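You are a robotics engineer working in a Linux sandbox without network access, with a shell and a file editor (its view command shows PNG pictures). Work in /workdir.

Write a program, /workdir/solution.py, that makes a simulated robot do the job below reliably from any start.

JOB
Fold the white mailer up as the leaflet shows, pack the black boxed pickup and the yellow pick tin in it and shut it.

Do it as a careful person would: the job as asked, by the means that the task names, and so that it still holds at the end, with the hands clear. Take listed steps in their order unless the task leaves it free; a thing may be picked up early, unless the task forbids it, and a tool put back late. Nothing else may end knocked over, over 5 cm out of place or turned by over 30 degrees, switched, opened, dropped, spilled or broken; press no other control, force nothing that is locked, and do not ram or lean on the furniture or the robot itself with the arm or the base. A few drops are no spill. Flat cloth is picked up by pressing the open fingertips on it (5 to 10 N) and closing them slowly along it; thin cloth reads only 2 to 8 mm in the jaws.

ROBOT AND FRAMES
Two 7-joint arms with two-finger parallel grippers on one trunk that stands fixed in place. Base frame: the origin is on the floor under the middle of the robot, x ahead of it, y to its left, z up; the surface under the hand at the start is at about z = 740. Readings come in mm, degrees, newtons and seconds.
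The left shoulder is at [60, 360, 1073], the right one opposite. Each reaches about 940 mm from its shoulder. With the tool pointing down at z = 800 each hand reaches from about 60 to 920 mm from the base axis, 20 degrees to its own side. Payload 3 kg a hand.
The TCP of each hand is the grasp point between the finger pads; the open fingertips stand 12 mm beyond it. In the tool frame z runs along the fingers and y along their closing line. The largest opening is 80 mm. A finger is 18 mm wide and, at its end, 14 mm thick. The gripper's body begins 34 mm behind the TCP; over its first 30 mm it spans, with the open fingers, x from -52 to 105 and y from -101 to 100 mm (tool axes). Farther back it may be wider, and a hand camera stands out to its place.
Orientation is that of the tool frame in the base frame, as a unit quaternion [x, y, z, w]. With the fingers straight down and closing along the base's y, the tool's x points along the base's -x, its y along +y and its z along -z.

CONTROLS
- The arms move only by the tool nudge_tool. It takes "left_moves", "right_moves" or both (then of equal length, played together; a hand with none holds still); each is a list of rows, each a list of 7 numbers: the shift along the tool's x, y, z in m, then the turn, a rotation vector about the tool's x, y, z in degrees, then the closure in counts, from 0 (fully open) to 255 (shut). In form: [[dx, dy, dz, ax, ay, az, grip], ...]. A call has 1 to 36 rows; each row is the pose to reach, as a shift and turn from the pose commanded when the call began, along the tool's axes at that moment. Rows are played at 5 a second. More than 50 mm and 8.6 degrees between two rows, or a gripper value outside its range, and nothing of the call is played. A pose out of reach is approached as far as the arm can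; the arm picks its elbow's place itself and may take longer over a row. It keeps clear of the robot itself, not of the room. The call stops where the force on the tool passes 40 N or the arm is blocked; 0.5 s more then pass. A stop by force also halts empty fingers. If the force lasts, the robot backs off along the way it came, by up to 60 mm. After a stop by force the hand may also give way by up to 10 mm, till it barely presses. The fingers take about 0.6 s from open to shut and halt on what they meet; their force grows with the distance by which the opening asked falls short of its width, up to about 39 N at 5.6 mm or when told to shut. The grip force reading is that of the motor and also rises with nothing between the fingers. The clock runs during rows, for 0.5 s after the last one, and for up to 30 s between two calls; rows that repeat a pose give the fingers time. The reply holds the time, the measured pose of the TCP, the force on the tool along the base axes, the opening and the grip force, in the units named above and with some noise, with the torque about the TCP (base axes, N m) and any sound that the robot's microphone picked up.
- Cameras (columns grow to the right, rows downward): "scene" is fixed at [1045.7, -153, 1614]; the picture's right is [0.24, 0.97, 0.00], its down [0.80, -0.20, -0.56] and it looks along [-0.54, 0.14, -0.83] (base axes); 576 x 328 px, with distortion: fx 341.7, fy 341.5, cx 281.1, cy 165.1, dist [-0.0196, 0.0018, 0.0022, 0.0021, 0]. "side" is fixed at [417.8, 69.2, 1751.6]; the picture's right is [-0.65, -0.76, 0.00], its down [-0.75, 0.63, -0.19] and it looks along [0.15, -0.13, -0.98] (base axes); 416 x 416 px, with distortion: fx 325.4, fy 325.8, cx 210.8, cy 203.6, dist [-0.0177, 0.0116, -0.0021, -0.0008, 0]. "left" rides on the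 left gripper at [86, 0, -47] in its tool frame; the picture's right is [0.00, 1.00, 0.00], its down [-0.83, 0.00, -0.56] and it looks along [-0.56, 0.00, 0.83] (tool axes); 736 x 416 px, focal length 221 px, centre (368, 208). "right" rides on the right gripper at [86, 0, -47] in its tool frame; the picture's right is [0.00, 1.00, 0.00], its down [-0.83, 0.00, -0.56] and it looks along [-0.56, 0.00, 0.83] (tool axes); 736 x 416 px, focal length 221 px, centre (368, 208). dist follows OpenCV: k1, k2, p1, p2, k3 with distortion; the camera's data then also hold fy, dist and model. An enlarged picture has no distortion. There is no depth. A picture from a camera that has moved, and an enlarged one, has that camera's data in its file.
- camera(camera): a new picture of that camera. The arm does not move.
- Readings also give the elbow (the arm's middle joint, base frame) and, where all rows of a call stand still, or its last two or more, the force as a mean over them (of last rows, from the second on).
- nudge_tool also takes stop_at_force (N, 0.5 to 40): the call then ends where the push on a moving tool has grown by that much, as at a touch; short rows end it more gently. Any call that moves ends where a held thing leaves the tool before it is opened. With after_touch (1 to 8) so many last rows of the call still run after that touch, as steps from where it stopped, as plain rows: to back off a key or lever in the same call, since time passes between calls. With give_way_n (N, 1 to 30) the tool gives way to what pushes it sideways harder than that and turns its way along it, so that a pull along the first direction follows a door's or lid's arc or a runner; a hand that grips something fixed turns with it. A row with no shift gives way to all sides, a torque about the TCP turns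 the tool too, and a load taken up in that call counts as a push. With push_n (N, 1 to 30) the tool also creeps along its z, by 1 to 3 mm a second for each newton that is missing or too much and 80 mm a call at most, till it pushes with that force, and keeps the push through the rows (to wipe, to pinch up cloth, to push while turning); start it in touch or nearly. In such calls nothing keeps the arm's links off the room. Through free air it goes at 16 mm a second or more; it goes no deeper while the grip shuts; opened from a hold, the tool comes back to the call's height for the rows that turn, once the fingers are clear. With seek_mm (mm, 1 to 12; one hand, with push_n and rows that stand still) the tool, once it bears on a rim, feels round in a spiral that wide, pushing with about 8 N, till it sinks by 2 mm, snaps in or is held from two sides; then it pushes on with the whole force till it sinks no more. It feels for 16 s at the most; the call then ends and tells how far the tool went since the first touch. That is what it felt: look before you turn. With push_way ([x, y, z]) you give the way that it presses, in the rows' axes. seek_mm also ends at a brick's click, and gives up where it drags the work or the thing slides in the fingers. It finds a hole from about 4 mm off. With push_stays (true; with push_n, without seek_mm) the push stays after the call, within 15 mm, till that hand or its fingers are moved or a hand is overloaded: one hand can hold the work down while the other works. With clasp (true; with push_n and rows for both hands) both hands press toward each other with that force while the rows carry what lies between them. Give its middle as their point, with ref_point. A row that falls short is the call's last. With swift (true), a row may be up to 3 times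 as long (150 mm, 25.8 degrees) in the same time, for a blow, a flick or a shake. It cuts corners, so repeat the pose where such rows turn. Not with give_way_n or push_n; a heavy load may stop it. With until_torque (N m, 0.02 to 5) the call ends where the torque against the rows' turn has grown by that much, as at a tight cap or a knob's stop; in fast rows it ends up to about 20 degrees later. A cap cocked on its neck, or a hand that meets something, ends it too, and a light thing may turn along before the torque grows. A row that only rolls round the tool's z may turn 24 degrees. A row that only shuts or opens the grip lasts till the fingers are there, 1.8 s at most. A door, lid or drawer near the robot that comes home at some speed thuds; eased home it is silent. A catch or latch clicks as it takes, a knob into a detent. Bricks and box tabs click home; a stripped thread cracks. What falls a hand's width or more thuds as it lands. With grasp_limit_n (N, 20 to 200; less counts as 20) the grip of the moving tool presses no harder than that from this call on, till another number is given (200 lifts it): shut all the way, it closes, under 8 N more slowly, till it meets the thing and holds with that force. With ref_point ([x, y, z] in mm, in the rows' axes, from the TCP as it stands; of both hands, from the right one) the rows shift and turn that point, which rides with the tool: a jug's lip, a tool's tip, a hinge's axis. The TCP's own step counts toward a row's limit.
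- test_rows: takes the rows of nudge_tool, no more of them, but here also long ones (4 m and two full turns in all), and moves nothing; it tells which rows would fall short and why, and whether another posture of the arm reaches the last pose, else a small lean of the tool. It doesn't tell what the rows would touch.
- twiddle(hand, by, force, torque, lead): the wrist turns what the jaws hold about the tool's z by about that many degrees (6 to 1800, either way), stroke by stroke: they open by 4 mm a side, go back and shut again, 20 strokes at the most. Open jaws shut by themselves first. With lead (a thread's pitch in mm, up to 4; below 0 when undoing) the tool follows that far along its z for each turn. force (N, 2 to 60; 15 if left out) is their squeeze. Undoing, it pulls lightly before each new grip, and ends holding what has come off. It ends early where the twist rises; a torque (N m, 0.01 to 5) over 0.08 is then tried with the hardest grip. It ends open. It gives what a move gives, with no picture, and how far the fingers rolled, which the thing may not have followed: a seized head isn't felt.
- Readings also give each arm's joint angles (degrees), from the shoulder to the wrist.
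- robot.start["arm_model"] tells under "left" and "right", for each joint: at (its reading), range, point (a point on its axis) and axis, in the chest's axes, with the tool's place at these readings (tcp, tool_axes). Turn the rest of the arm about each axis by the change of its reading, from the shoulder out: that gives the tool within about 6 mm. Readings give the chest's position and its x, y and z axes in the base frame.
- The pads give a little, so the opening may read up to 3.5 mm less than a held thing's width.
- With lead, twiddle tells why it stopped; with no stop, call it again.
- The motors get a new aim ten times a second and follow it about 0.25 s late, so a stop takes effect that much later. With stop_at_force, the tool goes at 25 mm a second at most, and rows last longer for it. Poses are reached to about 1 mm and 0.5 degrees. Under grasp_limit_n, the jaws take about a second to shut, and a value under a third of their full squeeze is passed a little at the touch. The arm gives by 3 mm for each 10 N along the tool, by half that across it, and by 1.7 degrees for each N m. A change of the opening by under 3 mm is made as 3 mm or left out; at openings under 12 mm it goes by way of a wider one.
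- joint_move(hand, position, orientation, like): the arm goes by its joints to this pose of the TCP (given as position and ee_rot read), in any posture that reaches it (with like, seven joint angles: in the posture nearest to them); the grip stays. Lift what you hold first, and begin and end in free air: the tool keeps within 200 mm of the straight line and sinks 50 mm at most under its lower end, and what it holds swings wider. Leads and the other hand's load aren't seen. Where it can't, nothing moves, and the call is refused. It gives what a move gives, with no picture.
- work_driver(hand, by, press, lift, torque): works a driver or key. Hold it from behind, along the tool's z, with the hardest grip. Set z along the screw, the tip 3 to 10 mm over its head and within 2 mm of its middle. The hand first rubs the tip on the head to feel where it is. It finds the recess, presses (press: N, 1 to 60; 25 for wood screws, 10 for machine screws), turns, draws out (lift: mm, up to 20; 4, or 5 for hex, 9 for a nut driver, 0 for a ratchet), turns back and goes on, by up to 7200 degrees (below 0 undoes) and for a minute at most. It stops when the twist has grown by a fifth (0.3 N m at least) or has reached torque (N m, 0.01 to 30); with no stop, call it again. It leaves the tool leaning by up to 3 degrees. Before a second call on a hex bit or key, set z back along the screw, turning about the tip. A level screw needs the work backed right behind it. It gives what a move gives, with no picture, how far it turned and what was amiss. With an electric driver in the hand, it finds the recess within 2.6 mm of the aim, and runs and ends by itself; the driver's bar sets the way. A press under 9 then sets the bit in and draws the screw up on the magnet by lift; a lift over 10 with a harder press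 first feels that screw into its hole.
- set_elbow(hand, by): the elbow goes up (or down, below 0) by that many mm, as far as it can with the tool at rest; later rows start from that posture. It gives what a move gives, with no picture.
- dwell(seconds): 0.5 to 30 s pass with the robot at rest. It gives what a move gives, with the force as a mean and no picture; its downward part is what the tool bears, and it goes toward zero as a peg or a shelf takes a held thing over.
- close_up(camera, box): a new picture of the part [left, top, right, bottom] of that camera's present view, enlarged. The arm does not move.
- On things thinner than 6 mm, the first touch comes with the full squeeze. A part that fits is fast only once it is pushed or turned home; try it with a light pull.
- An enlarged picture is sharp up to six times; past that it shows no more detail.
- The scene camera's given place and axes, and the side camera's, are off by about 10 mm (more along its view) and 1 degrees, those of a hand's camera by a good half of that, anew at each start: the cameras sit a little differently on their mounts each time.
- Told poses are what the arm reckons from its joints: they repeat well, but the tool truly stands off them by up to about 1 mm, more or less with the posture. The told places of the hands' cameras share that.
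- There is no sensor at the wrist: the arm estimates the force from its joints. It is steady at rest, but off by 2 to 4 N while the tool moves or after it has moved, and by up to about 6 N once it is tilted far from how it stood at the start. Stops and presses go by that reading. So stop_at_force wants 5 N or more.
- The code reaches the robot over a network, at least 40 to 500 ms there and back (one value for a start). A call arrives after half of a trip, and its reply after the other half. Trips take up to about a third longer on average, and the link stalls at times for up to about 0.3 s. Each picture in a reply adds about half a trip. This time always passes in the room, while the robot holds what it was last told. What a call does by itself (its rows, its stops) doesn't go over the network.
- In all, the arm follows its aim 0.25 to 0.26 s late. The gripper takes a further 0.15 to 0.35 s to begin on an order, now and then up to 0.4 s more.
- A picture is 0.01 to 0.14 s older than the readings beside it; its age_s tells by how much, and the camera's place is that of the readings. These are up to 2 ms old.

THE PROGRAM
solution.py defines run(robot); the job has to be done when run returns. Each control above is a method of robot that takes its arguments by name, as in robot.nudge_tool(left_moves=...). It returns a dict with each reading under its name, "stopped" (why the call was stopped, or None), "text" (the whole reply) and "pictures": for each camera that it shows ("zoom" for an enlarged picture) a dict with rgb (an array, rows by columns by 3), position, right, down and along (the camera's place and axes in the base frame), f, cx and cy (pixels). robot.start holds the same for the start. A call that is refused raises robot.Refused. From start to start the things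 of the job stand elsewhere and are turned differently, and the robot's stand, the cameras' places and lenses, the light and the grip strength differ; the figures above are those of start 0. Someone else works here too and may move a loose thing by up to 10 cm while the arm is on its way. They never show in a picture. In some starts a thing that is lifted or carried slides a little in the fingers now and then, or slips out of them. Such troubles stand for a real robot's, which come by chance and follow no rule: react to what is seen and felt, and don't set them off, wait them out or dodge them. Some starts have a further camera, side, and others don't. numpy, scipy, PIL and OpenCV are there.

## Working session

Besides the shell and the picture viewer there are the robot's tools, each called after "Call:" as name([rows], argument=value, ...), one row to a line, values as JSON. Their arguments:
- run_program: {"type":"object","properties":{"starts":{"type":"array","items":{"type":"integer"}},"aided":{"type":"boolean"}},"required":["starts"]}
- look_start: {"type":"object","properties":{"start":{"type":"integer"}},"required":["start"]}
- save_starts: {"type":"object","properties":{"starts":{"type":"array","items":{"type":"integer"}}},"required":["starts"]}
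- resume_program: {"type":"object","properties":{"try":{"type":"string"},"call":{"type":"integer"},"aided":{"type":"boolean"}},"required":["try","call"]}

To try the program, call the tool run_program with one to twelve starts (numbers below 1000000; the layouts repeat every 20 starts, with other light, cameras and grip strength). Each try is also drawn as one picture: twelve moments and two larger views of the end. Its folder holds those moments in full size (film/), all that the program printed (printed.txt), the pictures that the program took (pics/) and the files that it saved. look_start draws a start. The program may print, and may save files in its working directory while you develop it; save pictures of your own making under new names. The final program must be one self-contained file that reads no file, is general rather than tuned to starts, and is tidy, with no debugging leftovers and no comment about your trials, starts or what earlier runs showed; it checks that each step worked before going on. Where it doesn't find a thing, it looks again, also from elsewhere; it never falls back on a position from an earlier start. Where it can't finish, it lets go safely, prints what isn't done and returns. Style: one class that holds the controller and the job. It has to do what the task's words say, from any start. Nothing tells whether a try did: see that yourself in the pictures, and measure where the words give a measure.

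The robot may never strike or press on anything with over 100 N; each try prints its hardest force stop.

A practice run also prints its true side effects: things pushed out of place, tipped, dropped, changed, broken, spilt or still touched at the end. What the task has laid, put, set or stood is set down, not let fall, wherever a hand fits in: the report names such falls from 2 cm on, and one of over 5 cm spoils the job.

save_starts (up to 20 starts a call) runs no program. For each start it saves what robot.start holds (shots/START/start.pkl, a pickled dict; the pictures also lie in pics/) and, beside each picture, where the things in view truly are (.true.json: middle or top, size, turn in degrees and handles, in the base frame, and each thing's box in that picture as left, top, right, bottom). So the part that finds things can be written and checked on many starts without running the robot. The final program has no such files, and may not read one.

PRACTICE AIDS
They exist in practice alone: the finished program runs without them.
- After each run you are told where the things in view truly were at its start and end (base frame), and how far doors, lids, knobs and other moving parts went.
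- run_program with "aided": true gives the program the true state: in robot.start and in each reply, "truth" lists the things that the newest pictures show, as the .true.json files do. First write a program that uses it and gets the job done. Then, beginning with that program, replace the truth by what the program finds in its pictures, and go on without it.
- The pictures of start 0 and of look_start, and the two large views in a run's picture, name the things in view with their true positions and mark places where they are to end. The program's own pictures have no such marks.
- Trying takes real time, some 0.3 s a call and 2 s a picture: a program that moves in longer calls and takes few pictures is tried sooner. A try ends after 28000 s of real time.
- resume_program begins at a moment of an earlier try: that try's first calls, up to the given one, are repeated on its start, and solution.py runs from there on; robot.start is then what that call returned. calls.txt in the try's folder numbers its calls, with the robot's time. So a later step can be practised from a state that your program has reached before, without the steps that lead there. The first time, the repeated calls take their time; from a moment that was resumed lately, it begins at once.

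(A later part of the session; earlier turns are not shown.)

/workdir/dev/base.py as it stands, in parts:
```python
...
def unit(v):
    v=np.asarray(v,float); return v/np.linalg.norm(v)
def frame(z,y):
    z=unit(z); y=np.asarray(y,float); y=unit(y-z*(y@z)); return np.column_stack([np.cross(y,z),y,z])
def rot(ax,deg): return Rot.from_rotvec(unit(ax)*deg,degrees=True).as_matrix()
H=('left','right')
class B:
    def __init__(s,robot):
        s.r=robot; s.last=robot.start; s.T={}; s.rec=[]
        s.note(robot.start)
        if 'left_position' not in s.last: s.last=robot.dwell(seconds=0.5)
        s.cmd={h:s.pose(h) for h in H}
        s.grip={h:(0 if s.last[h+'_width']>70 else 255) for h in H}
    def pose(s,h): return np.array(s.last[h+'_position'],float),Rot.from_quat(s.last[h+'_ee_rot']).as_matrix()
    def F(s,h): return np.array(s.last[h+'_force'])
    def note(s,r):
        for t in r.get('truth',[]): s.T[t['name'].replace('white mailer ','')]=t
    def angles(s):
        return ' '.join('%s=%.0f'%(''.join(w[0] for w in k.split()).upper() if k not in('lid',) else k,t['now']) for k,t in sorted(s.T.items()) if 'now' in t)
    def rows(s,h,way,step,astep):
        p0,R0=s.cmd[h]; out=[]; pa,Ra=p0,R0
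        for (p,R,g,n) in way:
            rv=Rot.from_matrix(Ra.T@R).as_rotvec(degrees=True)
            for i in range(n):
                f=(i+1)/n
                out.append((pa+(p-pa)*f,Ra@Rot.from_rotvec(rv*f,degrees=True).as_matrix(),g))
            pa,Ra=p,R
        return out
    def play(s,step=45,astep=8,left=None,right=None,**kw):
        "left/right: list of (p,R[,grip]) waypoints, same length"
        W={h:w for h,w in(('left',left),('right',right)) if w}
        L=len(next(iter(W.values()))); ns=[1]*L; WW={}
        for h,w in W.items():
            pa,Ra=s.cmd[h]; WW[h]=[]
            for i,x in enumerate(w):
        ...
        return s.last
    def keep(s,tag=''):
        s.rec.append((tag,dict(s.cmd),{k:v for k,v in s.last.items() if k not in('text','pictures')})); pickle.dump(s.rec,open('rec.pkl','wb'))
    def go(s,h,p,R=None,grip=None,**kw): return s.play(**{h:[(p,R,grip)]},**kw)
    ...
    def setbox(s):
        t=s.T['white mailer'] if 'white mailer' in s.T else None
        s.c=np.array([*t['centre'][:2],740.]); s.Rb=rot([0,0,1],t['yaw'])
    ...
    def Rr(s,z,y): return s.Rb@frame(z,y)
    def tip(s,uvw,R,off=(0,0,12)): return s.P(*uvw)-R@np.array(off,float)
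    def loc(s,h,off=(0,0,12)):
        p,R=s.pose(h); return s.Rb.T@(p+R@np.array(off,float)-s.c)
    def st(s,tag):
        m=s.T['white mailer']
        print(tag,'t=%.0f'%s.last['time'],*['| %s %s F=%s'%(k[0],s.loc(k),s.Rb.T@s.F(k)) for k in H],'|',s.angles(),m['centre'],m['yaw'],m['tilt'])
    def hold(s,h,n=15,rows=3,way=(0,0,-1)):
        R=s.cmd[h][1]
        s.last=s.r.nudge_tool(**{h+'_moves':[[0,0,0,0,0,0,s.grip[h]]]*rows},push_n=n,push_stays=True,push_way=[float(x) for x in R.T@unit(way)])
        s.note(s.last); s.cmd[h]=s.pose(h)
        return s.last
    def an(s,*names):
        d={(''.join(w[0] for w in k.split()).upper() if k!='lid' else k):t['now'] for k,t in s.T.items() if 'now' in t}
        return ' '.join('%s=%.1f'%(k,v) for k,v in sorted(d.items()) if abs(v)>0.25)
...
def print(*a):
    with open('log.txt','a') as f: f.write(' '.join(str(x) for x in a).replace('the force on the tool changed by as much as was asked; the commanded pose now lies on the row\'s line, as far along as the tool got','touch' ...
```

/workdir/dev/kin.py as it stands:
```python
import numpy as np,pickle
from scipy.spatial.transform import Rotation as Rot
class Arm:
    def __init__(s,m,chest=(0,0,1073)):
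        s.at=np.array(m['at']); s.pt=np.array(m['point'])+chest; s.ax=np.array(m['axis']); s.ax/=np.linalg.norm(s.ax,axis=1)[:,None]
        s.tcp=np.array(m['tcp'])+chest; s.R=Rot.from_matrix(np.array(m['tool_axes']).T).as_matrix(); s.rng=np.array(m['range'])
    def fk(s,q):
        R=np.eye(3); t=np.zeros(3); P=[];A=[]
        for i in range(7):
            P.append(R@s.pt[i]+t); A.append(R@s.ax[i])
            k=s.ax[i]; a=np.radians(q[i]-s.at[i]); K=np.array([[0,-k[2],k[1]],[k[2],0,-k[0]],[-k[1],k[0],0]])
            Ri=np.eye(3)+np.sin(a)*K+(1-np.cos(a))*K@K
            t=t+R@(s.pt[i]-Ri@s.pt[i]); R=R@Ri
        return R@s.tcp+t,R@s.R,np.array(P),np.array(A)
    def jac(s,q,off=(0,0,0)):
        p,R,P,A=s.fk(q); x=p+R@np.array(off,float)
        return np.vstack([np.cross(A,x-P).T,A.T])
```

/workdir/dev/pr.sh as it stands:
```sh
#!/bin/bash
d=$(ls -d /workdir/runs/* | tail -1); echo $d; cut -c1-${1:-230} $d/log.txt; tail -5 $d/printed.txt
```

```bash
cd /workdir; cat dev/base.py > solution.py; cat >> solution.py <<'EOF'
def run(robot):
    b=B(robot); b.setbox()
    ev=b.Rb[:,1]; ez=b.Rb[:,2]; eu=b.Rb[:,0]
    RL=b.Rr([0.25,0,-0.97],[0,1,0])
    R0=b.Rr([0,0,-1],[0,-1,0])
    off=(-8.7,0,11.6); V=-79; U=134.5
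    def T(u,w,yaw=0,roll=0,lean=0):
        R=rot(ev,lean)@rot(ez,yaw)@rot(-eu,roll)@R0
        return (b.tip((u+13.5*np.sin(np.radians(abs(yaw))),V,w),R,off),R)
    b.play(left=[(b.tip((-80,V,150),RL),RL,170),(b.tip((-40,V,14),RL),RL,170)],right=[(*T(160,150),255),T(U+4,10)])
    b.play(right=[T(U+4,-3)],step=2,stop_at_force=6); w0=b.loc('right',off)[2]+0.6; print('w0',w0)
    b.play(right=[T(U+4,w0+1)])
    b.go('left',b.tip((-40,V,0),RL),step=2,stop_at_force=6)
    b.hold('left',18,way=b.Rb@[0.2,0,-0.97])
    b.play(right=[T(U+3,w0,7)],step=2); b.st('low')
    def log(t): print(t,b.loc('right',off),b.Rb.T@b.F('right'),b.an(),'| L',b.Rb.T@b.F('left'),b.T['white mailer']['centre'])
    u0=U-2.5
    b.play(right=[T(U,w0,7),T(u0,w0,7)],step=1); log('in')
    b.play(right=[T(u0,w0+2.1,7,-9)]*2,astep=3); log('roll')
    b.play(right=[T(u0,w0+2.1,0,-9),T(u0,w0+2.1,-7,-9)],astep=3); log('switch')
    b.play(right=[T(u0,w0+2.1,-7,0)],astep=3); log('unroll')
    def arc(a,d=0): 
        r=np.radians(a); return T(u0-49.5*(1-np.cos(r))+1.4*np.sin(r),w0-4.2+49.5*np.sin(r)-d,-7*max(0,1-(a-7)/10),0,min(12,(a-7)*1.5))
    a0=7
    for a in (18,40,60):
        b.play(right=[arc(x,max(0,x-35)*0.3) for x in np.linspace(a0,a,6)[1:]]+[arc(a,max(0,a-35)*0.3)]*2); a0=a
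        log('arc%d'%a)
        if a>6 and b.T['right front ear']['now']<a-10: return
    def C(a,r=36):
        x=np.radians(a); return T(85+r*np.cos(x)+1.4*np.sin(x),1.4+r*np.sin(x)-1.4*np.cos(x),lean=8)
    for top in (90,120,150,170,178,178):
        b.play(right=[C(a) for a in np.arange(60,top,8)]+[C(top)]*4,step=6); log('fold %d'%top)
        if top==178:
            b.hold('right',12); b.last=robot.dwell(seconds=5); b.note(b.last); log('pressed')
        b.play(right=[C(a) for a in np.arange(top,19,-8)]+[C(20)]*3,step=6); log('free')
    b.last=robot.dwell(seconds=30); b.note(b.last); log('wait')
    b.last=robot.dwell(seconds=30); b.note(b.last); log('wait')
    b.last=robot.dwell(seconds=30); b.note(b.last); log('wait')
EOF
```

```text
(no output)
```

Call:
run_program(starts=[1], aided=true)

```text
start 1: the program ran to its end; ended at 152 s after 32 calls; force stops 0; side effects: mailer is still touched; mailer front is still touched; mailer right front ear is still touched; picture: runs/035_start1/film.png
truly, at the start (base frame, mm): white mailer middle [405.0, 94.0, 741.0], turned -86.0 degrees; black boxed pickup middle [483.0, 349.0, 749.0], turned -71.0 degrees; white mailer inside top [409.0, 94.0, 743.0], turned -86.0 degrees; yellow pick tin middle [458.0, -303.0, 748.0], turned -120.0 degrees; white mailer right back ear middle [494.0, -9.0, 741.0], turned to 0.0 degrees (shut 90.0, open 0.0); white mailer left inner wall middle [393.0, 276.0, 741.0], turned to 0.0 degrees (shut 90.0, open 0.0); white mailer right lid wing middle [577.0, 6.0, 741.0], turned to 0.0 degrees (shut 90.0, open 0.0); white mailer left back ear middle [480.0, 207.0, 741.0], turned to 0.0 degrees (shut 90.0, open 0.0); white mailer right inner wall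 middle [417.0, -89.0, 741.0], turned to 0.0 degrees (shut 90.0, open 0.0); white mailer left wall top middle [395.0, 244.0, 741.0], turned to 0.0 degrees (shut 90.0, open 0.0); white mailer right wall top middle [415.0, -57.0, 741.0], turned to 0.0 degrees (shut 90.0, open 0.0); white mailer left outer wall middle [397.0, 211.0, 741.0], turned to -0.0 degrees (shut 90.0, open 0.0); white mailer right outer wall middle [413.0, -24.0, 741.0], turned to -0.0 degrees (shut 90.0, open 0.0); white mailer left lid wing middle [564.0, 203.0, 741.0], turned to 0.0 degrees (shut 90.0, open 0.0); white mailer back wall middle [488.0, 99.0, 741.0], turned to -0.0 degrees (shut 90.0, open 0.0); white mailer left front ear middle [316.0, 196.0, 741.0], turned to -0.0 degrees (shut 90.0, open 0.0)
truly, at the end (base frame, mm): white mailer middle [405.0, 94.0, 742.0], turned -86.0 degrees; black boxed pickup middle [483.0, 349.0, 749.0], turned -71.0 degrees; white mailer inside top [409.0, 94.0, 743.0], turned -86.0 degrees; yellow pick tin middle [458.0, -303.0, 748.0], turned -120.0 degrees; white mailer right front ear middle [328.0, 23.0, 754.0], turned to 147.0 degrees (shut 90.0, open 0.0); white mailer front wall middle [322.0, 88.0, 741.0], turned to -0.0 degrees (shut 90.0, open 0.0); white mailer left front ear middle [316.0, 197.0, 742.0], turned to 0.0 degrees (shut 90.0, open 0.0); white mailer right outer wall middle [413.0, -24.0, 742.0], turned to -0.0 degrees (shut 90.0, open 0.0); white mailer right wall top middle [415.0, -57.0, 742.0], turned to 0.0 degrees (shut 90.0, open 0.0); white mailer left outer wall middle [397.0, 212.0, 742.0], turned to 0.0 degrees (shut 90.0, open 0.0); white mailer right inner wall middle [418.0, -89.0, 742.0], turned to 0.0 degrees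 (shut 90.0, open 0.0); white mailer left wall top middle [395.0, 244.0, 742.0], turned to -0.0 degrees (shut 90.0, open 0.0); white mailer left inner wall middle [392.0, 277.0, 742.0], turned to -0.0 degrees (shut 90.0, open 0.0); white mailer right back ear middle [494.0, -9.0, 742.0], turned to 0.0 degrees (shut 90.0, open 0.0); white mailer back wall middle [488.0, 100.0, 742.0], turned to -0.0 degrees (shut 90.0, open 0.0); white mailer left back ear middle [479.0, 208.0, 742.0], turned to 0.0 degrees (shut 90.0, open 0.0)
truly, parts that move: white mailer right back ear turns from 90 (shut) to 0 (open) degrees: 0 at the start, 0 to 0 on the way, 0 at the end; white mailer left inner wall turns from 90 (shut) to 0 (open) degrees: 0 at the start, 0 to 0 on the way, -0 at the end; white mailer right lid wing turns from 90 (shut) to 0 (open) degrees: 0 at the start, 0 to 0 on the way, 0 at the end; white mailer left back ear turns from 90 (shut) to 0 (open) degrees: 0 at the start, 0 to 0 on the way, 0 at the end; white mailer right inner wall turns from 90 (shut) to 0 (open) degrees: 0 at the start, 0 to 0 on the way, 0 at the end; white mailer left wall top turns from 90 (shut) to 0 (open) degrees: 0 at the start, 0 to 0 on the way, -0 at the end; white mailer right wall top turns from 90 (shut) to 0 (open) degrees: 0 at the start, 0 to 0 on the way, 0 at the end; white mailer left outer wall turns from 90 (shut) to 0 (open) degrees: -0 at the start, -0 to -0 on the way, 0 at the end
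```

```bash
cd /workdir; sh dev/pr.sh
```

```text
/workdir/runs/035_start1
STOP stopped in row 7 (right hand): touch
w0 1.2118961146029277
STOP stopped in row 6 (left hand): touch
low t=11 | l [-40.4 -78.8   4.8] F=[-2.9  0.  18.4] | r [147.8 -77.8   0.1] F=[ 0.7 -0.4 -0.6] |  [405.0, 93.0, 742.0] -86.0 0
in [136.1 -78.6   0.6] [6.7 0.2 0.5]  | L [-3.  -0.1 18.6] [405.0, 93.0, 742.0]
roll [135.6 -78.4   2.6] [ 5.4  1.3 -2. ] RFE=4.6 | L [-3.2  0.4 18.1] [405.0, 94.0, 742.0]
switch [136.1 -78.4   2.9] [6.4 1.3 0.4] RFE=4.6 | L [-3.1  0.1 18.3] [405.0, 94.0, 742.0]
unroll [135.8 -78.8   2.7] [ 3.7 -0.7  0.7] RFE=7.1 | L [-4.  -0.2 18.9] [405.0, 94.0, 742.0]
arc18 [132.3 -78.9  12. ] [7.9 1.9 0.1] RFE=17.7 | L [-3.5  0.  18.5] [405.0, 94.0, 742.0]
arc40 [122.  -78.3  27. ] [ 3.   0.9 -0.2] RFE=41.9 | L [-3.4  0.  18.5] [405.0, 94.0, 742.0]
arc60 [108.7 -78.5  31.9] [ 1.2 -0.2 -0.8] RFE=60.4 | L [-3.4  0.  18.5] [405.0, 94.0, 742.0]
fold 90 [ 87.  -79.1  36.4] [ 3.   0.3 -0.3] RFE=89.9 | L [-3.3 -0.1 18.6] [405.0, 94.0, 742.0]
free [123.4 -78.8  13.9] [13.8 -0.6 10.5] RFE=37.4 | L [-3.7  0.3 18.3] [405.0, 94.0, 742.0]
SHORT right hand out of reach, approached as far as the arm can: row 10 (row 10: the arm would meet the other arm; short by 3.0 mm and 0.0 degrees)
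fold 120 [ 84.  -78.9  36.4] [ 3.   0.8 -0.2] RFE=94.5 | L [-3.1 -0.2 18.5] [405.0, 94.0, 742.0]
SHORT right hand out of reach, approached as far as the arm can: row 1 (row 1: the arm would meet the other arm; short by 5.0 mm and 0.0 degrees)
free [ 84.  -78.8  36.5] [ 2.9  0.8 -0.2] RFE=94.6 | L [-3.3 -0.1 18.4] [405.0, 94.0, 742.0]
SHORT right hand out of reach, approached as far as the arm can: row 9 (row 9: the arm would meet the other arm; short by 4.0 mm and 0.0 degrees)
fold 150 [ 84.1 -78.7  37.7] [ 1.   2.3 -0.3] RFE=94.3 | L [-3.4  0.2 17.7] [405.0, 94.0, 742.0]
SHORT right hand out of reach, approached as far as the arm can: row 1 (row 1: the arm would meet the other arm; short by 6.0 mm and 0.0 degrees)
free [ 84.  -78.8  37.8] [ 1.   2.2 -0.3] RFE=94.4 | L [-3.4 -0.2 18.5] [405.0, 94.0, 742.0]
SHORT right hand out of reach, approached as far as the arm can: row 9 (row 9: the arm would meet the other arm; short by 4.0 mm and 0.0 degrees)
fold 170 [ 84.1 -79.4  36.9] [ 1.4  1.1 -0.9] RFE=94.6 | L [-3.6 -0.2 18.4] [405.0, 94.0, 742.0]
SHORT right hand out of reach, approached as far as the arm can: row 1 (row 1: the arm would meet the other arm; short by 6.0 mm and 0.0 degrees)
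free [ 84.2 -79.2  37. ] [ 1.5  1.1 -0.9] RFE=94.5 | L [-3.3 -0.1 18.5] [405.0, 94.0, 742.0]
SHORT right hand out of reach, approached as far as the arm can: row 9 (row 9: the arm would meet the other arm; short by 4.0 mm and 0.0 degrees)
fold 178 [ 84.  -78.9  37.1] [ 1.4  1.6 -0.8] RFE=94.7 | L [-3.3 -0.2 18.8] [405.0, 94.0, 742.0]
pressed [ 85.  -78.4   9.3] [4.9 1.1 1.6] RFE=105.1 | L [-3.4 -0.2 18.5] [405.0, 94.0, 742.0]
SHORT right hand out of reach, approached as far as the arm can: row 2 (row 2: the arm would meet the other arm; short by 5.0 mm and 0.0 degrees)
free [ 79.5 -78.7   5.9] [4.4 0.9 1. ] RFE=160.0 | L [-3.  -0.2 18.3] [405.0, 94.0, 742.0]
SHORT right hand out of reach, approached as far as the arm can: row 11 (row 11: the arm would meet the other arm; short by 5.0 mm and 0.0 degrees)
fold 178 [ 84.  -79.7  36.9] [0.6 2.4 0.8] RFE=94.7 | L [-3.3 -0.2 18.4] [405.0, 94.0, 742.0]
pressed [ 84.2 -79.2  11.3] [ 1.9  0.4 -0.5] RFE=106.2 | L [-3.3 -0.2 18.5] [405.0, 94.0, 742.0]
SHORT right hand out of reach, approached as far as the arm can: row 2 (row 2: the arm would meet the other arm; short by 5.0 mm and 0.0 degrees)
free [ 79.1 -79.4   7.8] [4.3 0.3 0.2] RFE=147.0 | L [-3.5 -0.2 18.4] [405.0, 94.0, 742.0]
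wait [ 79.  -79.3   7.8] [4.2 0.4 0.1] RFE=147.0 | L [-3.4 -0.4 18.4] [405.0, 94.0, 742.0]
wait [ 78.9 -79.3   8. ] [4.  0.4 0.1] RFE=147.0 | L [-3.4 -0.4 18.5] [405.0, 94.0, 742.0]
wait [ 78.9 -79.3   8. ] [3.9 0.4 0.1] RFE=147.0 | L [-3.2 -0.4 18.4] [405.0, 94.0, 742.0]
```

```bash
cd /workdir; ls runs/035_start1 runs/035_start1/film; head -c 1500 runs/035_start1/calls.txt
```

```text
runs/035_start1:
calls.txt
film
film.png
log.txt
pics
printed.txt
solution.py

runs/035_start1/film:
00_0s.png
01_6s.png
02_13s.png
03_26s.png
04_31s.png
05_38s.png
06_48s.png
07_53s.png
08_59s.png
09_121s.png
10_152s.png
11_152s.png
1 4.0 s nudge_tool
2 6.0 s nudge_tool
3 6.9 s nudge_tool
4 8.8 s nudge_tool
5 10.0 s nudge_tool
6 10.8 s nudge_tool
7 12.7 s nudge_tool
8 14.1 s nudge_tool
9 16.0 s nudge_tool
10 17.2 s nudge_tool
11 19.3 s nudge_tool
12 21.3 s nudge_tool
13 23.4 s nudge_tool
14 25.6 s nudge_tool
15 28.6 s nudge_tool
16 31.3 s nudge_tool
17 32.1 s nudge_tool
18 34.6 s nudge_tool
19 35.5 s nudge_tool
20 37.9 s nudge_tool
21 38.8 s nudge_tool
22 41.2 s nudge_tool
23 42.5 s nudge_tool
24 48.1 s dwell
25 49.2 s nudge_tool
26 52.0 s nudge_tool
27 53.2 s nudge_tool
28 58.9 s dwell
29 59.9 s nudge_tool
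30 90.6 s dwell
31 121.2 s dwell
32 151.9 s dwell
```

View /workdir/runs/035_start1/film.png

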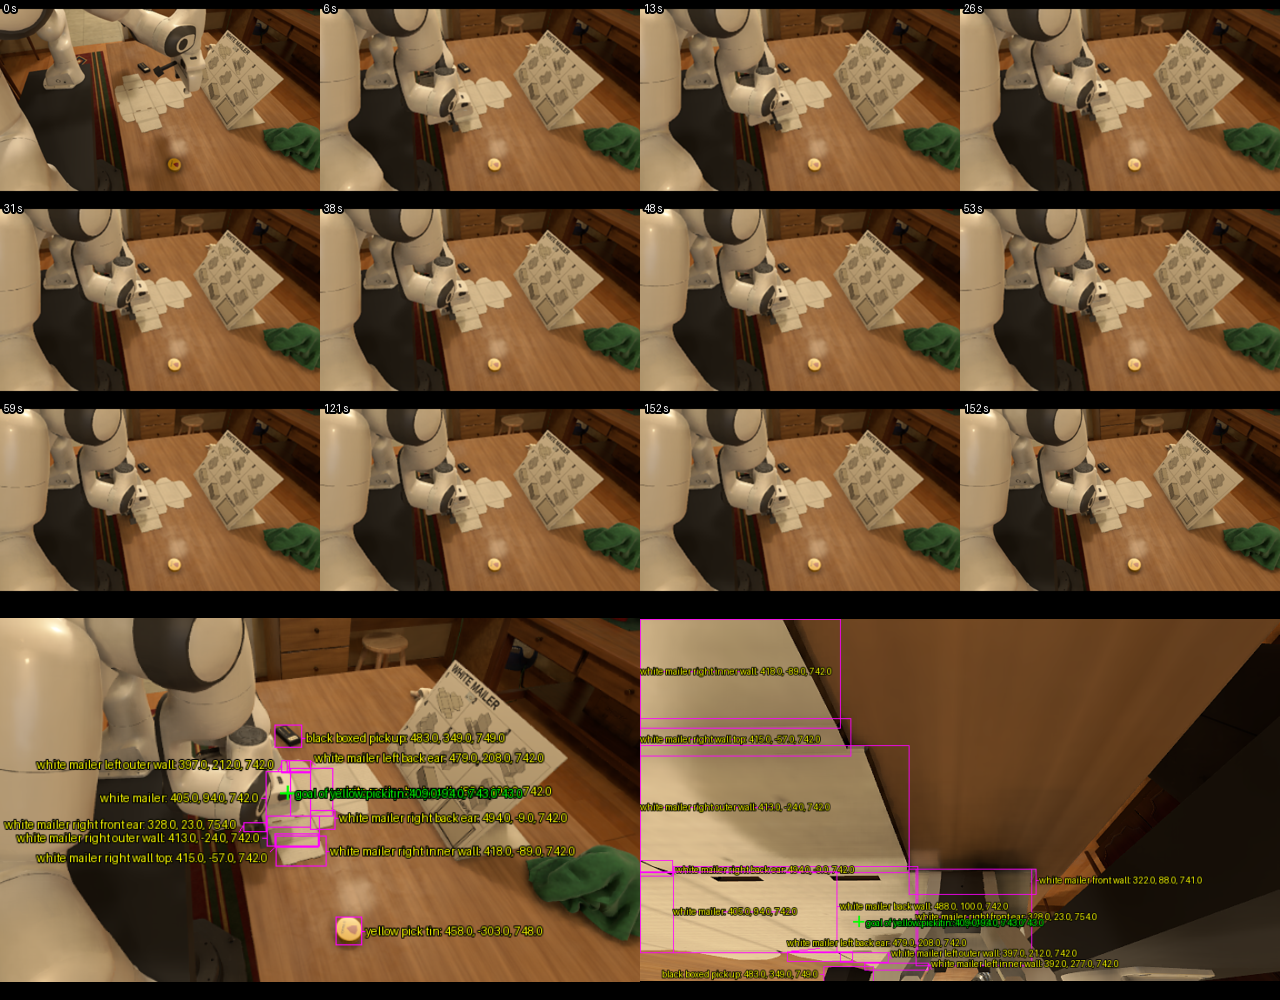

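```bash
cd /workdir; cat > /tmp/a.py <<'EOF'
import pickle,numpy as np,sys
sys.path.insert(0,'dev')
from kin import *
np.set_printoptions(precision=2,suppress=True,linewidth=160)
s=pickle.load(open('shots/1/start.pkl','rb'))
print(s.keys())
for h in('left','right'):
    m=s['arm_model'][h]
    print(h,{k:np.array(v) for k,v in m.items()})
    a=Arm(m); p,R,P,A=a.fk(np.zeros(7)); print(p,R,P,A,sep='\n')
EOF
python3 /tmp/a.py; python3 - <<'EOF'
import pickle,json,glob
for i in range(20):
    T={}
    for f in glob.glob(f'/workdir/shots/{i}/pics/*.true.json'):
        d=json.load(open(f))
        for t in (d if isinstance(d,list) else d.get('things',d.get('truth',[]))): T[t['name']]=t
    s=pickle.load(open(f'/workdir/shots/{i}/start.pkl','rb'))
    g=lambda n:(T[n]['centre'][:2],T[n].get('yaw')) if n in T else None
    print(i,g('white mailer'),g('black boxed pickup'),g('yellow pick tin'),g('mailer leaflet'),list(s['pictures']))
EOF
```

```text
dict_keys(['stopped', 'text', 'time', 'left_position', 'left_ee_rot', 'left_force', 'left_ft_torque', 'left_width', 'left_grip_force', 'left_joint angles', 'left_elbow', 'right_position', 'right_ee_rot', 'right_force', 'right_ft_torque', 'right_width', 'right_grip_force', 'right_joint angles', 'right_elbow', 'chest position', 'chest axes', 'pictures', 'arm_model'])
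left {'at': array([  2.17, -14.26,   4.03, 148.32,   1.34,  46.07,   5.05]), 'range': array([[-164.,  164.],
       [ -99.,   99.],
       [-164.,  164.],
       [   6.,  174.],
       [-164.,  164.],
       [ -33.,  179.],
       [-209.,  119.]]), 'point': array([[ 60. , 360. ,   0. ],
       [ 60. , 360. ,   0. ],
       [-17.8, 362.9, 306.3],
       [ 61.7, 354.1, 326.5],
       [393.4, 322.4, 118.6],
       [393.4, 322.4, 118.6],
       [480.8, 314.6,  11.3]]), 'axis': array([[ 0.  ,  0.  , -1.  ],
       [ 0.04,  1.  ,  0.  ],
       [ 0.25, -0.01, -0.97],
       [ 0.11,  0.99,  0.02],
       [-0.72,  0.06,  0.7 ],
       [ 0.09,  1.  ,  0.  ],
       [ 0.  , -0.  ,  1.  ]]), 'slides': array([False, False, False, False, False, False, False]), 'tcp': array([480.5, 314.7, -88.7]), 'tool_axes': array([[-1.,  0.,  0.],
       [ 0.,  1.,  0.],
       [-0.,  0., -1.]])}
[ -28.03  359.97 1980.01]
[[ 1. -0.  0.]
 [ 0.  1. -0.]
 [-0.  0.  1.]]
[[  60.    360.   1073.  ]
 [  60.    360.   1073.  ]
 [  59.99  359.95 1389.04]
 [ 142.49  359.96 1388.97]
 [  59.98  359.94 1772.95]
 [  59.98  359.94 1772.95]
 [ -28.06  359.95 1880.01]]
[[ 0.  0. -1.]
 [ 0.  1.  0.]
 [-0.  0. -1.]
 [-0.  1.  0.]
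 [-0. -0. -1.]
 [-0.  1. -0.]
 [-0.  0. -1.]]
right {'at': array([ 22.96,   5.48,   5.17, 126.34,  -0.64,  48.22,  28.53]), 'range': array([[-164.,  164.],
       [ -99.,   99.],
       [-164.,  164.],
       [   6.,  174.],
       [-164.,  164.],
       [ -33.,  179.],
       [-209.,  119.]]), 'point': array([[  60. , -360. ,    0. ],
       [  60. , -360. ,    0. ],
       [  87.8, -348.2,  314.6],
       [ 160.2, -309.5,  306.7],
       [ 460.4, -147.3,  112.3],
       [ 460.4, -147.3,  112.3],
       [ 537.7, -105.3,    5.3]]), 'axis': array([[ 0.  ,  0.  ,  1.  ],
       [-0.39,  0.92,  0.  ],
       [ 0.09,  0.04,  1.  ],
       [-0.47,  0.88,  0.01],
       [ 0.65,  0.36, -0.67],
       [-0.48,  0.88,  0.  ],
       [-0.  ,  0.  , -1.  ]]), 'slides': array([False, False, False, False, False, False, False]), 'tcp': array([ 537.7, -105.3,  -94.7]), 'tool_axes': array([[-1.,  0.,  0.],
       [ 0.,  1.,  0.],
       [-0.,  0., -1.]])}
[ -28.04 -360.05 1979.91]
[[ 1. -0.  0.]
 [ 0.  1. -0.]
 [-0.  0.  1.]]
[[  60.   -360.   1073.  ]
 [  60.   -360.   1073.  ]
 [  60.02 -359.98 1389.05]
 [ 142.49 -360.02 1388.99]
 [  60.   -360.   1772.94]
 [  60.   -360.   1772.94]
 [ -28.   -360.04 1879.91]]
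[[ 0.  0.  1.]
 [ 0.  1.  0.]
 [-0. -0.  1.]
 [ 0.  1.  0.]
 [ 0.  0.  1.]
 [ 0.  1.  0.]
 [ 0. -0.  1.]]
0 ([512.0, 15.0], -53.0) ([607.0, 293.0], 22.0) ([607.0, -341.0], -54.0) None ['scene', 'right', 'left', 'side']
1 ([405.0, 94.0], -86.0) ([483.0, 349.0], -71.0) ([458.0, -303.0], -120.0) None ['scene', 'right', 'left', 'side']
2 ([485.0, -51.0], -118.0) ([504.0, 280.0], 91.0) ([509.0, -360.0], -89.0) None ['scene', 'right', 'left', 'side']
3 ([376.0, -20.0], -103.0) ([437.0, 246.0], -49.0) ([441.0, -388.0], -87.0) ([770.0, -69.0], -79.0) ['scene', 'right', 'left', 'side']
4 ([379.0, 7.0], -36.0) ([352.0, 351.0], 10.0) ([411.0, -299.0], -122.0) ([739.0, -20.0], -97.0) ['scene', 'right', 'left', 'side']
5 ([566.0, 23.0], -38.0) ([580.0, 334.0], 82.0) ([566.0, -330.0], -74.0) None ['scene', 'right', 'left', 'side']
6 ([446.0, -60.0], -70.0) ([505.0, 352.0], -18.0) ([467.0, -352.0], -100.0) None ['scene', 'right', 'left', 'side']
7 ([429.0, -197.0], -81.0) ([462.0, 218.0], 147.0) ([499.0, -472.0], -105.0) None ['scene', 'right', 'left', 'side']
8 ([393.0, -78.0], -94.0) ([467.0, 215.0], 5.0) ([498.0, -447.0], -68.0) None ['scene', 'right', 'left', 'side']
9 ([553.0, 79.0], -104.0) ([640.0, 369.0], 36.0) ([644.0, -305.0], -75.0) None ['scene', 'right', 'left', 'side']
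10 ([365.0, -65.0], -88.0) ([401.0, 262.0], -76.0) ([391.0, -375.0], -94.0) ([736.0, -120.0], -92.0) ['scene', 'right', 'left', 'side']
11 ([396.0, -25.0], -103.0) ([451.0, 261.0], 96.0) ([401.0, -395.0], -78.0) ([802.0, -84.0], -99.0) ['scene', 'right', 'left', 'side']
12 ([326.0, -136.0], -96.0) ([449.0, 159.0], -12.0) ([429.0, -505.0], -117.0) ([786.0, -196.0], -92.0) ['scene', 'right', 'left', 'side']
13 ([387.0, -48.0], -63.0) ([454.0, 294.0], -133.0) ([404.0, -318.0], -84.0) ([803.0, -56.0], -90.0) ['scene', 'right', 'left', 'side']
14 ([383.0, -221.0], -79.0) ([414.0, 122.0], -39.0) ([399.0, -518.0], -103.0) None ['scene', 'right', 'left', 'side']
15 ([457.0, 7.0], -136.0) ([451.0, 298.0], -88.0) ([465.0, -324.0], -96.0) None ['scene', 'right', 'left', 'side']
16 ([385.0, -114.0], -100.0) ([455.0, 170.0], 96.0) ([431.0, -429.0], -98.0) None ['scene', 'right', 'left', 'side']
17 ([438.0, 10.0], -70.0) ([510.0, 244.0], 70.0) ([519.0, -376.0], -80.0) None ['scene', 'right', 'left', 'side']
18 ([327.0, -69.0], -102.0) ([364.0, 270.0], -23.0) ([400.0, -388.0], -109.0) ([739.0, -80.0], -84.0) ['scene', 'right', 'left', 'side']
19 ([363.0, -113.0], -58.0) ([371.0, 181.0], -119.0) ([359.0, -425.0], -86.0) None ['scene', 'right', 'left', 'side']
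```

```bash
cd /workdir
python3 - <<'EOF'
s=open('/workdir/dev/base.py').read()
s=s.replace("H=('left','right')\n",'''H=('left','right')
from scipy.optimize import least_squares
class Arm:
    "Panda chain; side=+1 left, -1 right"
    def __init__(s,side):
        s.side=side; y=360.*side
        s.pt=np.array([[60,y,1073],[60,y,1073],[60,y,1389],[142.5,y,1389],[60,y,1773],[60,y,1773],[-28,y,1880.]])
        s.ax=np.array([[0,0,-side],[0,1,0]]*3+[[0,0,-side]],float)
        s.tcp=np.array([-28,y,1980.]); s.rng=np.array([[-164,164],[-99,99],[-164,164],[6,174],[-164,164],[-33,179],[-209,119.]])
    def fk(s,q):
        R=np.eye(3); t=np.zeros(3); P=[]; A=[]
        for pt,ax,Ri in zip(s.pt,s.ax,Rot.from_rotvec(s.ax*np.radians(q)[:,None]).as_matrix()):
            P.append(R@pt+t); A.append(R@ax); t=t+R@(pt-Ri@pt); R=R@Ri
        return R@s.tcp+t,R,np.array(P),np.array(A)
    def swivel(s,P):
        d=unit(P[4]-P[0]); e=P[3]-P[0]; up=unit(np.array([0,0,1.])-d*d[2]); out=np.cross(up,d)*s.side
        return np.degrees(np.arctan2(e@out,e@up))
    def ik(s,p,R,swivel=10,q0=None,margin=4):
        def f(q):
            x,Q,P,_=s.fk(q)
            return np.r_[x-p,4*Rot.from_matrix(Q@R.T).as_rotvec(degrees=True),0.03*(s.swivel(P)-swivel)]
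        lo,hi=s.rng[:,0]+margin,s.rng[:,1]-margin
        if q0 is None:
            az=np.degrees(np.arctan2(p[1]-s.pt[0,1],p[0]-60)); psi=np.degrees(np.arctan2(-R[1,0],-R[0,0]))
            q0=np.array([-az*s.side,15,0,130,0,40,((psi-az)*s.side+225)%360-225])
        r=least_squares(f,np.clip(q0,lo+1,hi-1),bounds=(lo,hi),max_nfev=60,xtol=1e-5,ftol=1e-5)
        return r.x,np.linalg.norm(r.fun[:6])
ARM={'left':Arm(1),'right':Arm(-1)}
''')
s=s.replace("    def keep(s,tag=''):",'''    def jm(s,h,p,R,swivel=10):
        q,e=ARM[h].ik(np.array(p,float),R,swivel)
        if e>1: print('IK',h,e,q)
        s.last=s.r.joint_move(hand=h,position=[float(x) for x in p],orientation=[float(x) for x in Rot.from_matrix(R).as_quat()],like=[float(x) for x in q])
        s.note(s.last); s.cmd[h]=(np.array(p,float),R)
        if s.last['stopped']: print('STOP jm',s.last['stopped']); s.cmd[h]=s.pose(h)
        return s.last
    def q(s,h):
        q=np.array(s.last[h+'_joint angles']); return '%s sw=%.0f'%(q,ARM[h].swivel(ARM[h].fk(q)[2]))
    def keep(s,tag=''):''')
open('/workdir/dev/base.py','w').write(s)
EOF
cat > /tmp/a.py <<'EOF'
import pickle,numpy as np,sys,time
sys.path.insert(0,'dev')
from base import *
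import builtins; print=builtins.print
for i in (1,2,7):
  s=pickle.load(open(f'shots/{i}/start.pkl','rb'))
  for h in H:
    p,R,P,A=ARM[h].fk(np.array(s[h+'_joint angles'])); print(p-s[h+'_position'],Rot.from_matrix(R.T@Rot.from_quat(s[h+'_ee_rot']).as_matrix()).as_rotvec(degrees=True),ARM[h].swivel(P))
t=time.time()
for h,y in(('left',[1,0,0]),('right',[-1,0,0])):
    q,e=ARM[h].ik(np.array([330,50,760.]),frame([0,0,-1],y)); print(q,e,ARM[h].fk(q)[2][3])
print(time.time()-t)
EOF
python3 /tmp/a.py
python3 - <<'EOF'
s=open('/workdir/solution.py').read(); r=s[s.index('def run(robot)'):]
r=r.replace("    b.play(left=[(b.tip((-80,V,150),RL),RL,170),(b.tip((-40,V,14),RL),RL,170)],right=[(*T(160,150),255),T(U+4,10)])\n",
"    b.jm('right',*T(160,120)); b.jm('left',b.tip((-80,V,120),RL),RL); print(b.q('left'),b.q('right'))\n    b.play(left=[(b.tip((-40,V,14),RL),RL,170)],right=[(*T(U+4,10),255)])\n")
r=r.replace("def C(a,r=36):","def C(a,r=38):").replace("for a in np.arange(top,19,-8)]+[C(20)]*3","for a in np.arange(top,59,-8)]+[T(125,35,lean=8),T(140,20,lean=8)]")
r=r.replace("    for top in (90,120,150,170,178,178):\n        b.play(right=[","    for top in (90,120,150,170,178,178):\n        b.play(right=[T(135,22,lean=8),T(118,28,lean=8)]+[")
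r=r.replace("    b.last=robot.dwell(seconds=30); b.note(b.last); log('wait')\n","",2)
open('/workdir/solution.py','w').write(open('/workdir/dev/base.py').read()+r)
EOF
```

```text
[0.1 0.  0.4] [0.1 0.1 0. ] -1.04748047193598
[-0.1  0.9  0.1] [ 0.1 -0.   0.1] 0.5127634047268462
[-0.3  0.1 -0.1] [ 0. -0. -0.] -0.3533141691300246
[0.2 0.7 0.2] [0.  0.1 0.1] -1.6884886209485874
[-0.1  0.1 -0.2] [ 0.  -0.1  0. ] -2.719494248246365
[-0.5 -0.1 -0.4] [ 0.  -0.1 -0. ] -1.0874395269479105
[ 16.2  24.8  23.3 147.9 -46.7  13.2  -6.5] 2.2747898201130257e-09 [ 244.3  272.3 1328. ]
[ 32.3  30.1  19.6 135.1 -31.3  18.9 -10.7] 1.4797622032160877e-09 [ 236.  -216.2 1307.5]
0.08717036247253418
```

Call:
run_program(starts=[1], aided=true)

```text
start 1: the program ran to its end; ended at 116 s after 32 calls; force stops 0; side effects: mailer is still touched; mailer front is still touched; mailer right front ear is still touched; picture: runs/036_start1/film.png
truly, at the start (base frame, mm): white mailer middle [405.0, 94.0, 741.0], turned -86.0 degrees; black boxed pickup middle [483.0, 349.0, 749.0], turned -71.0 degrees; white mailer inside top [409.0, 94.0, 743.0], turned -86.0 degrees; yellow pick tin middle [458.0, -303.0, 748.0], turned -120.0 degrees; white mailer right back ear middle [494.0, -9.0, 741.0], turned to 0.0 degrees (shut 90.0, open 0.0); white mailer left inner wall middle [393.0, 276.0, 741.0], turned to 0.0 degrees (shut 90.0, open 0.0); white mailer right lid wing middle [577.0, 6.0, 741.0], turned to 0.0 degrees (shut 90.0, open 0.0); white mailer left back ear middle [480.0, 207.0, 741.0], turned to 0.0 degrees (shut 90.0, open 0.0); white mailer right inner wall middle [417.0, -89.0, 741.0], turned to 0.0 degrees (shut 90.0, open 0.0); white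 mailer left wall top middle [395.0, 244.0, 741.0], turned to 0.0 degrees (shut 90.0, open 0.0); white mailer right wall top middle [415.0, -57.0, 741.0], turned to 0.0 degrees (shut 90.0, open 0.0); white mailer left outer wall middle [397.0, 211.0, 741.0], turned to -0.0 degrees (shut 90.0, open 0.0); white mailer right outer wall middle [413.0, -24.0, 741.0], turned to -0.0 degrees (shut 90.0, open 0.0); white mailer left lid wing middle [564.0, 203.0, 741.0], turned to 0.0 degrees (shut 90.0, open 0.0); white mailer back wall middle [488.0, 99.0, 741.0], turned to -0.0 degrees (shut 90.0, open 0.0); white mailer left front ear middle [316.0, 196.0, 741.0], turned to -0.0 degrees (shut 90.0, open 0.0)
truly, at the end (base frame, mm): white mailer middle [405.0, 95.0, 742.0], turned -86.0 degrees; black boxed pickup middle [483.0, 349.0, 749.0], turned -71.0 degrees; white mailer inside top [409.0, 95.0, 743.0], turned -86.0 degrees; yellow pick tin middle [458.0, -303.0, 748.0], turned -120.0 degrees; white mailer right front ear middle [328.0, 27.0, 745.0], turned to 172.0 degrees (shut 90.0, open 0.0); white mailer front wall middle [322.0, 89.0, 741.0], turned to -0.0 degrees (shut 90.0, open 0.0); white mailer left front ear middle [315.0, 197.0, 742.0], turned to 0.0 degrees (shut 90.0, open 0.0); white mailer right outer wall middle [414.0, -23.0, 742.0], turned to 0.0 degrees (shut 90.0, open 0.0); white mailer left outer wall middle [397.0, 212.0, 742.0], turned to -0.0 degrees (shut 90.0, open 0.0); white mailer right wall top middle [416.0, -56.0, 742.0], turned to -0.0 degrees (shut 90.0, open 0.0); white mailer left wall top middle [394.0, 245.0, 742.0], turned to -0.0 degrees (shut 90.0, open 0.0); white mailer right inner wall middle [418.0, -88.0, 742.0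], turned to -0.0 degrees (shut 90.0, open 0.0); white mailer left inner wall middle [392.0, 277.0, 742.0], turned to -0.0 degrees (shut 90.0, open 0.0); white mailer right back ear middle [495.0, -8.0, 742.0], turned to -0.0 degrees (shut 90.0, open 0.0); white mailer back wall middle [489.0, 101.0, 742.0], turned to -0.0 degrees (shut 90.0, open 0.0); white mailer left back ear middle [479.0, 209.0, 742.0], turned to 0.0 degrees (shut 90.0, open 0.0)
truly, parts that move: white mailer right back ear turns from 90 (shut) to 0 (open) degrees: 0 at the start, 0 to 0 on the way, -0 at the end; white mailer left inner wall turns from 90 (shut) to 0 (open) degrees: 0 at the start, 0 to 0 on the way, -0 at the end; white mailer right lid wing turns from 90 (shut) to 0 (open) degrees: 0 at the start, 0 to 0 on the way, 0 at the end; white mailer left back ear turns from 90 (shut) to 0 (open) degrees: 0 at the start, 0 to 0 on the way, 0 at the end; white mailer right inner wall turns from 90 (shut) to 0 (open) degrees: 0 at the start, 0 to 0 on the way, -0 at the end; white mailer left wall top turns from 90 (shut) to 0 (open) degrees: 0 at the start, 0 to 0 on the way, -0 at the end; white mailer right wall top turns from 90 (shut) to 0 (open) degrees: 0 at the start, 0 to 0 on the way, -0 at the end; white mailer left outer wall turns from 90 (shut) to 0 (open) degrees: -0 at the start, -0 to -0 on the way, -0 at the end
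```

```bash
cd /workdir; sh dev/pr.sh
```

```text
/workdir/runs/036_start1
[  -1.   -17.6   45.5  170.1   64.5   24.4 -101.7] sw=-12 [ 90.2  -3.1 -46.  157.2  -5.1  25.1 -45. ] sw=2
STOP stopped in row 7 (right hand): touch
w0 1.3127317652676764
STOP stopped in row 7 (left hand): touch
low t=15 | l [-40.9 -79.1   4.9] F=[-4.3 -1.3 18.6] | r [147.9 -77.9   0.8] F=[0.6 0.3 0.5] |  [405.0, 94.0, 742.0] -86.0 0
in [136.4 -79.3   1.5] [ 5.8 -1.9  1.5]  | L [-4.5 -1.  18.1] [405.0, 94.0, 742.0]
roll [136.  -78.6   3. ] [5.8 0.8 0.3] RFE=4.7 | L [-4.3 -0.8 18.1] [405.0, 94.0, 742.0]
switch [136.3 -78.7   2.8] [ 6.   1.  -0.4] RFE=4.0 | L [-4.6 -1.3 18.5] [405.0, 94.0, 742.0]
unroll [135.7 -79.2   3.2] [ 5.5 -0.2 -0.1] RFE=6.8 | L [-4.9 -1.2 18.6] [405.0, 94.0, 742.0]
arc18 [132.4 -78.6  12.7] [ 7.9 -0.9  0. ] RFE=17.8 | L [-5.6 -0.8 18.1] [405.0, 94.0, 742.0]
arc40 [121.8 -78.7  27.9] [ 3.  -0.  -0.2] RFE=42.7 | L [-5.  -0.6 17.7] [405.0, 94.0, 742.0]
arc60 [109.5 -78.6  32.9] [ 3.1 -0.5 -0.7] RFE=59.9 | L [-4.9 -0.7 18.2] [405.0, 94.0, 742.0]
fold 90 [ 87.2 -78.9  39.8] [2.9 0.3 0. ] RFE=89.3 | L [-5.  -0.7 18.1] [405.0, 94.0, 742.0]
free [140.2 -79.   19.8] [ 1.3  0.9 -0.1] RFE=45.4 | L [-5.5 -1.  19.1] [405.0, 94.0, 742.0]
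fold 120 [ 67.8 -79.   35.1] [2.1 0.8 0.2] RFE=120.2 | L [-4.9 -0.8 18.1] [405.0, 94.0, 742.0]
free [140.5 -78.9  19.7] [ 1.7  1.2 -0.4] RFE=62.5 | L [-5.3 -0.9 18.4] [405.0, 94.0, 742.0]
SHORT right hand out of reach, approached as far as the arm can: row 18 (row 18: the arm would meet the other arm; short by 4.0 mm and 0.0 degrees)
fold 150 [ 60.  -79.1  29.3] [1.1 0.6 0.9] RFE=135.0 | L [-4.9 -0.9 17.7] [405.0, 94.0, 742.0]
SHORT right hand out of reach, approached as far as the arm can: row 1 (row 1: the arm would meet the other arm; short by 5.0 mm and 0.0 degrees)
free [ 60.2 -79.   29.4] [1.1 0.5 0.8] RFE=134.6 | L [-4.9 -0.8 18.2] [405.0, 94.0, 742.0]
SHORT right hand out of reach, approached as far as the arm can: row 30 (row 30: the arm would meet the other arm; short by 5.0 mm and 0.0 degrees)
fold 170 [ 60.6 -79.3  30.8] [ 2.1 -0.  -1.1] RFE=132.9 | L [-5.  -0.8 18.3] [405.0, 94.0, 742.0]
SHORT right hand out of reach, approached as far as the arm can: row 1 (row 1: the arm would meet the other arm; short by 5.0 mm and 0.0 degrees)
free [ 60.6 -79.2  30.9] [ 2.  -0.1 -1.2] RFE=132.7 | L [-4.9 -0.7 18.1] [405.0, 94.0, 742.0]
SHORT right hand out of reach, approached as far as the arm can: row 30 (row 30: the arm would meet the other arm; short by 5.0 mm and 0.0 degrees)
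fold 178 [ 60.7 -78.7  30.8] [0.4 0.8 0. ] RFE=132.9 | L [-4.8 -0.7 18.3] [405.0, 94.0, 742.0]
pressed [ 60.1 -78.7   7. ] [ 2.2 -1.3 12.6] RFE=172.0 | L [-5.  -0.4 17.8] [405.0, 94.0, 742.0]
SHORT right hand out of reach, approached as far as the arm can: row 3 (row 3: the arm would meet the other arm; short by 7.0 mm and 0.0 degrees)
STOP stopped in row 3 (left hand): the arm was blocked (hand on something outside); the commanded pose is now the measured one
free [ 60.3 -79.    7.1] [1.8 0.8 2. ] RFE=172.0 | L [-6.1 -1.  18.4] [405.0, 94.0, 742.0]
SHORT right hand out of reach, approached as far as the arm can: row 30 (row 30: the arm would meet the other arm; short by 6.0 mm and 0.0 degrees)
fold 178 [ 61.1 -78.2  30.7] [ 0.1 -0.4  0.1] RFE=132.6 | L [-4.9 -0.9 18. ] [405.0, 94.0, 742.0]
pressed [ 60.8 -78.3   6.8] [ 2.8 -1.7 12.1] RFE=172.0 | L [-4.9 -0.5 17.7] [405.0, 94.0, 742.0]
SHORT right hand out of reach, approached as far as the arm can: row 3 (row 3: the arm would meet the other arm; short by 7.0 mm and 0.0 degrees)
free [ 60.7 -78.4   6.7] [19.9 -4.7 28.6] RFE=172.0 | L [-5.5  0.1 17.2] [405.0, 94.0, 742.0]
wait [ 59.9 -77.8   6.8] [18.4 -3.8 28.1] RFE=172.0 | L [-6.4  0.1 17.4] [405.0, 95.0, 742.0]
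```

```bash
cd /workdir
python3 - <<'EOF'
s=open('/workdir/solution.py').read(); r=s[s.index('def run(robot)'):]
r=r.replace("RL=b.Rr([0.25,0,-0.97]","RL=b.Rr([0.35,0,-0.94]").replace("(-40,V","(-60,V").replace("b.tip((-80,V,120)","b.tip((-80,V,60)").replace("T(160,120)","T(150,60)")
r=r[:r.index("    for top in")]+'''    for top in (110,172,172,172):
        b.play(right=[T(135,22,lean=8),T(118,28,lean=8)]+[C(a) for a in np.arange(60,min(top,135),8)]+[C(min(top,135))]*3,step=6)
        if top>135:
            b.hold('right',15); b.last=robot.dwell(seconds=1 if n<2 else 20); b.note(b.last)
        log('fold'); n+=1
        b.play(right=[C(min(top,135))]+[C(a) for a in np.arange(min(top,135),59,-8)]+[T(125,35,lean=8),T(140,20,lean=8)],step=6); log('free')
    b.last=robot.dwell(seconds=30); b.note(b.last); log('wait'); print(b.q('left'),b.q('right'))
'''
r=r.replace("    a0=7\n","    a0=7; n=0\n").replace("; log('in')","").replace("; log('roll')","").replace("; log('switch')","").replace("log('arc%d'%a)","pass").replace("; b.st('low')","").replace("<a-10: return","<a-10: log('slip'); return")
open('/workdir/solution.py','w').write(open('/workdir/dev/base.py').read()+r)
EOF
cat > dev/pr.sh <<'EOF'
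#!/bin/bash
# usage: pr.sh [n runs] [width]
for d in $(ls -d /workdir/runs/* | tail -${1:-1}); do echo "== $d"; cut -c1-${2:-200} $d/log.txt; tail -5 $d/printed.txt; done
EOF
```

```text
(no output)
```

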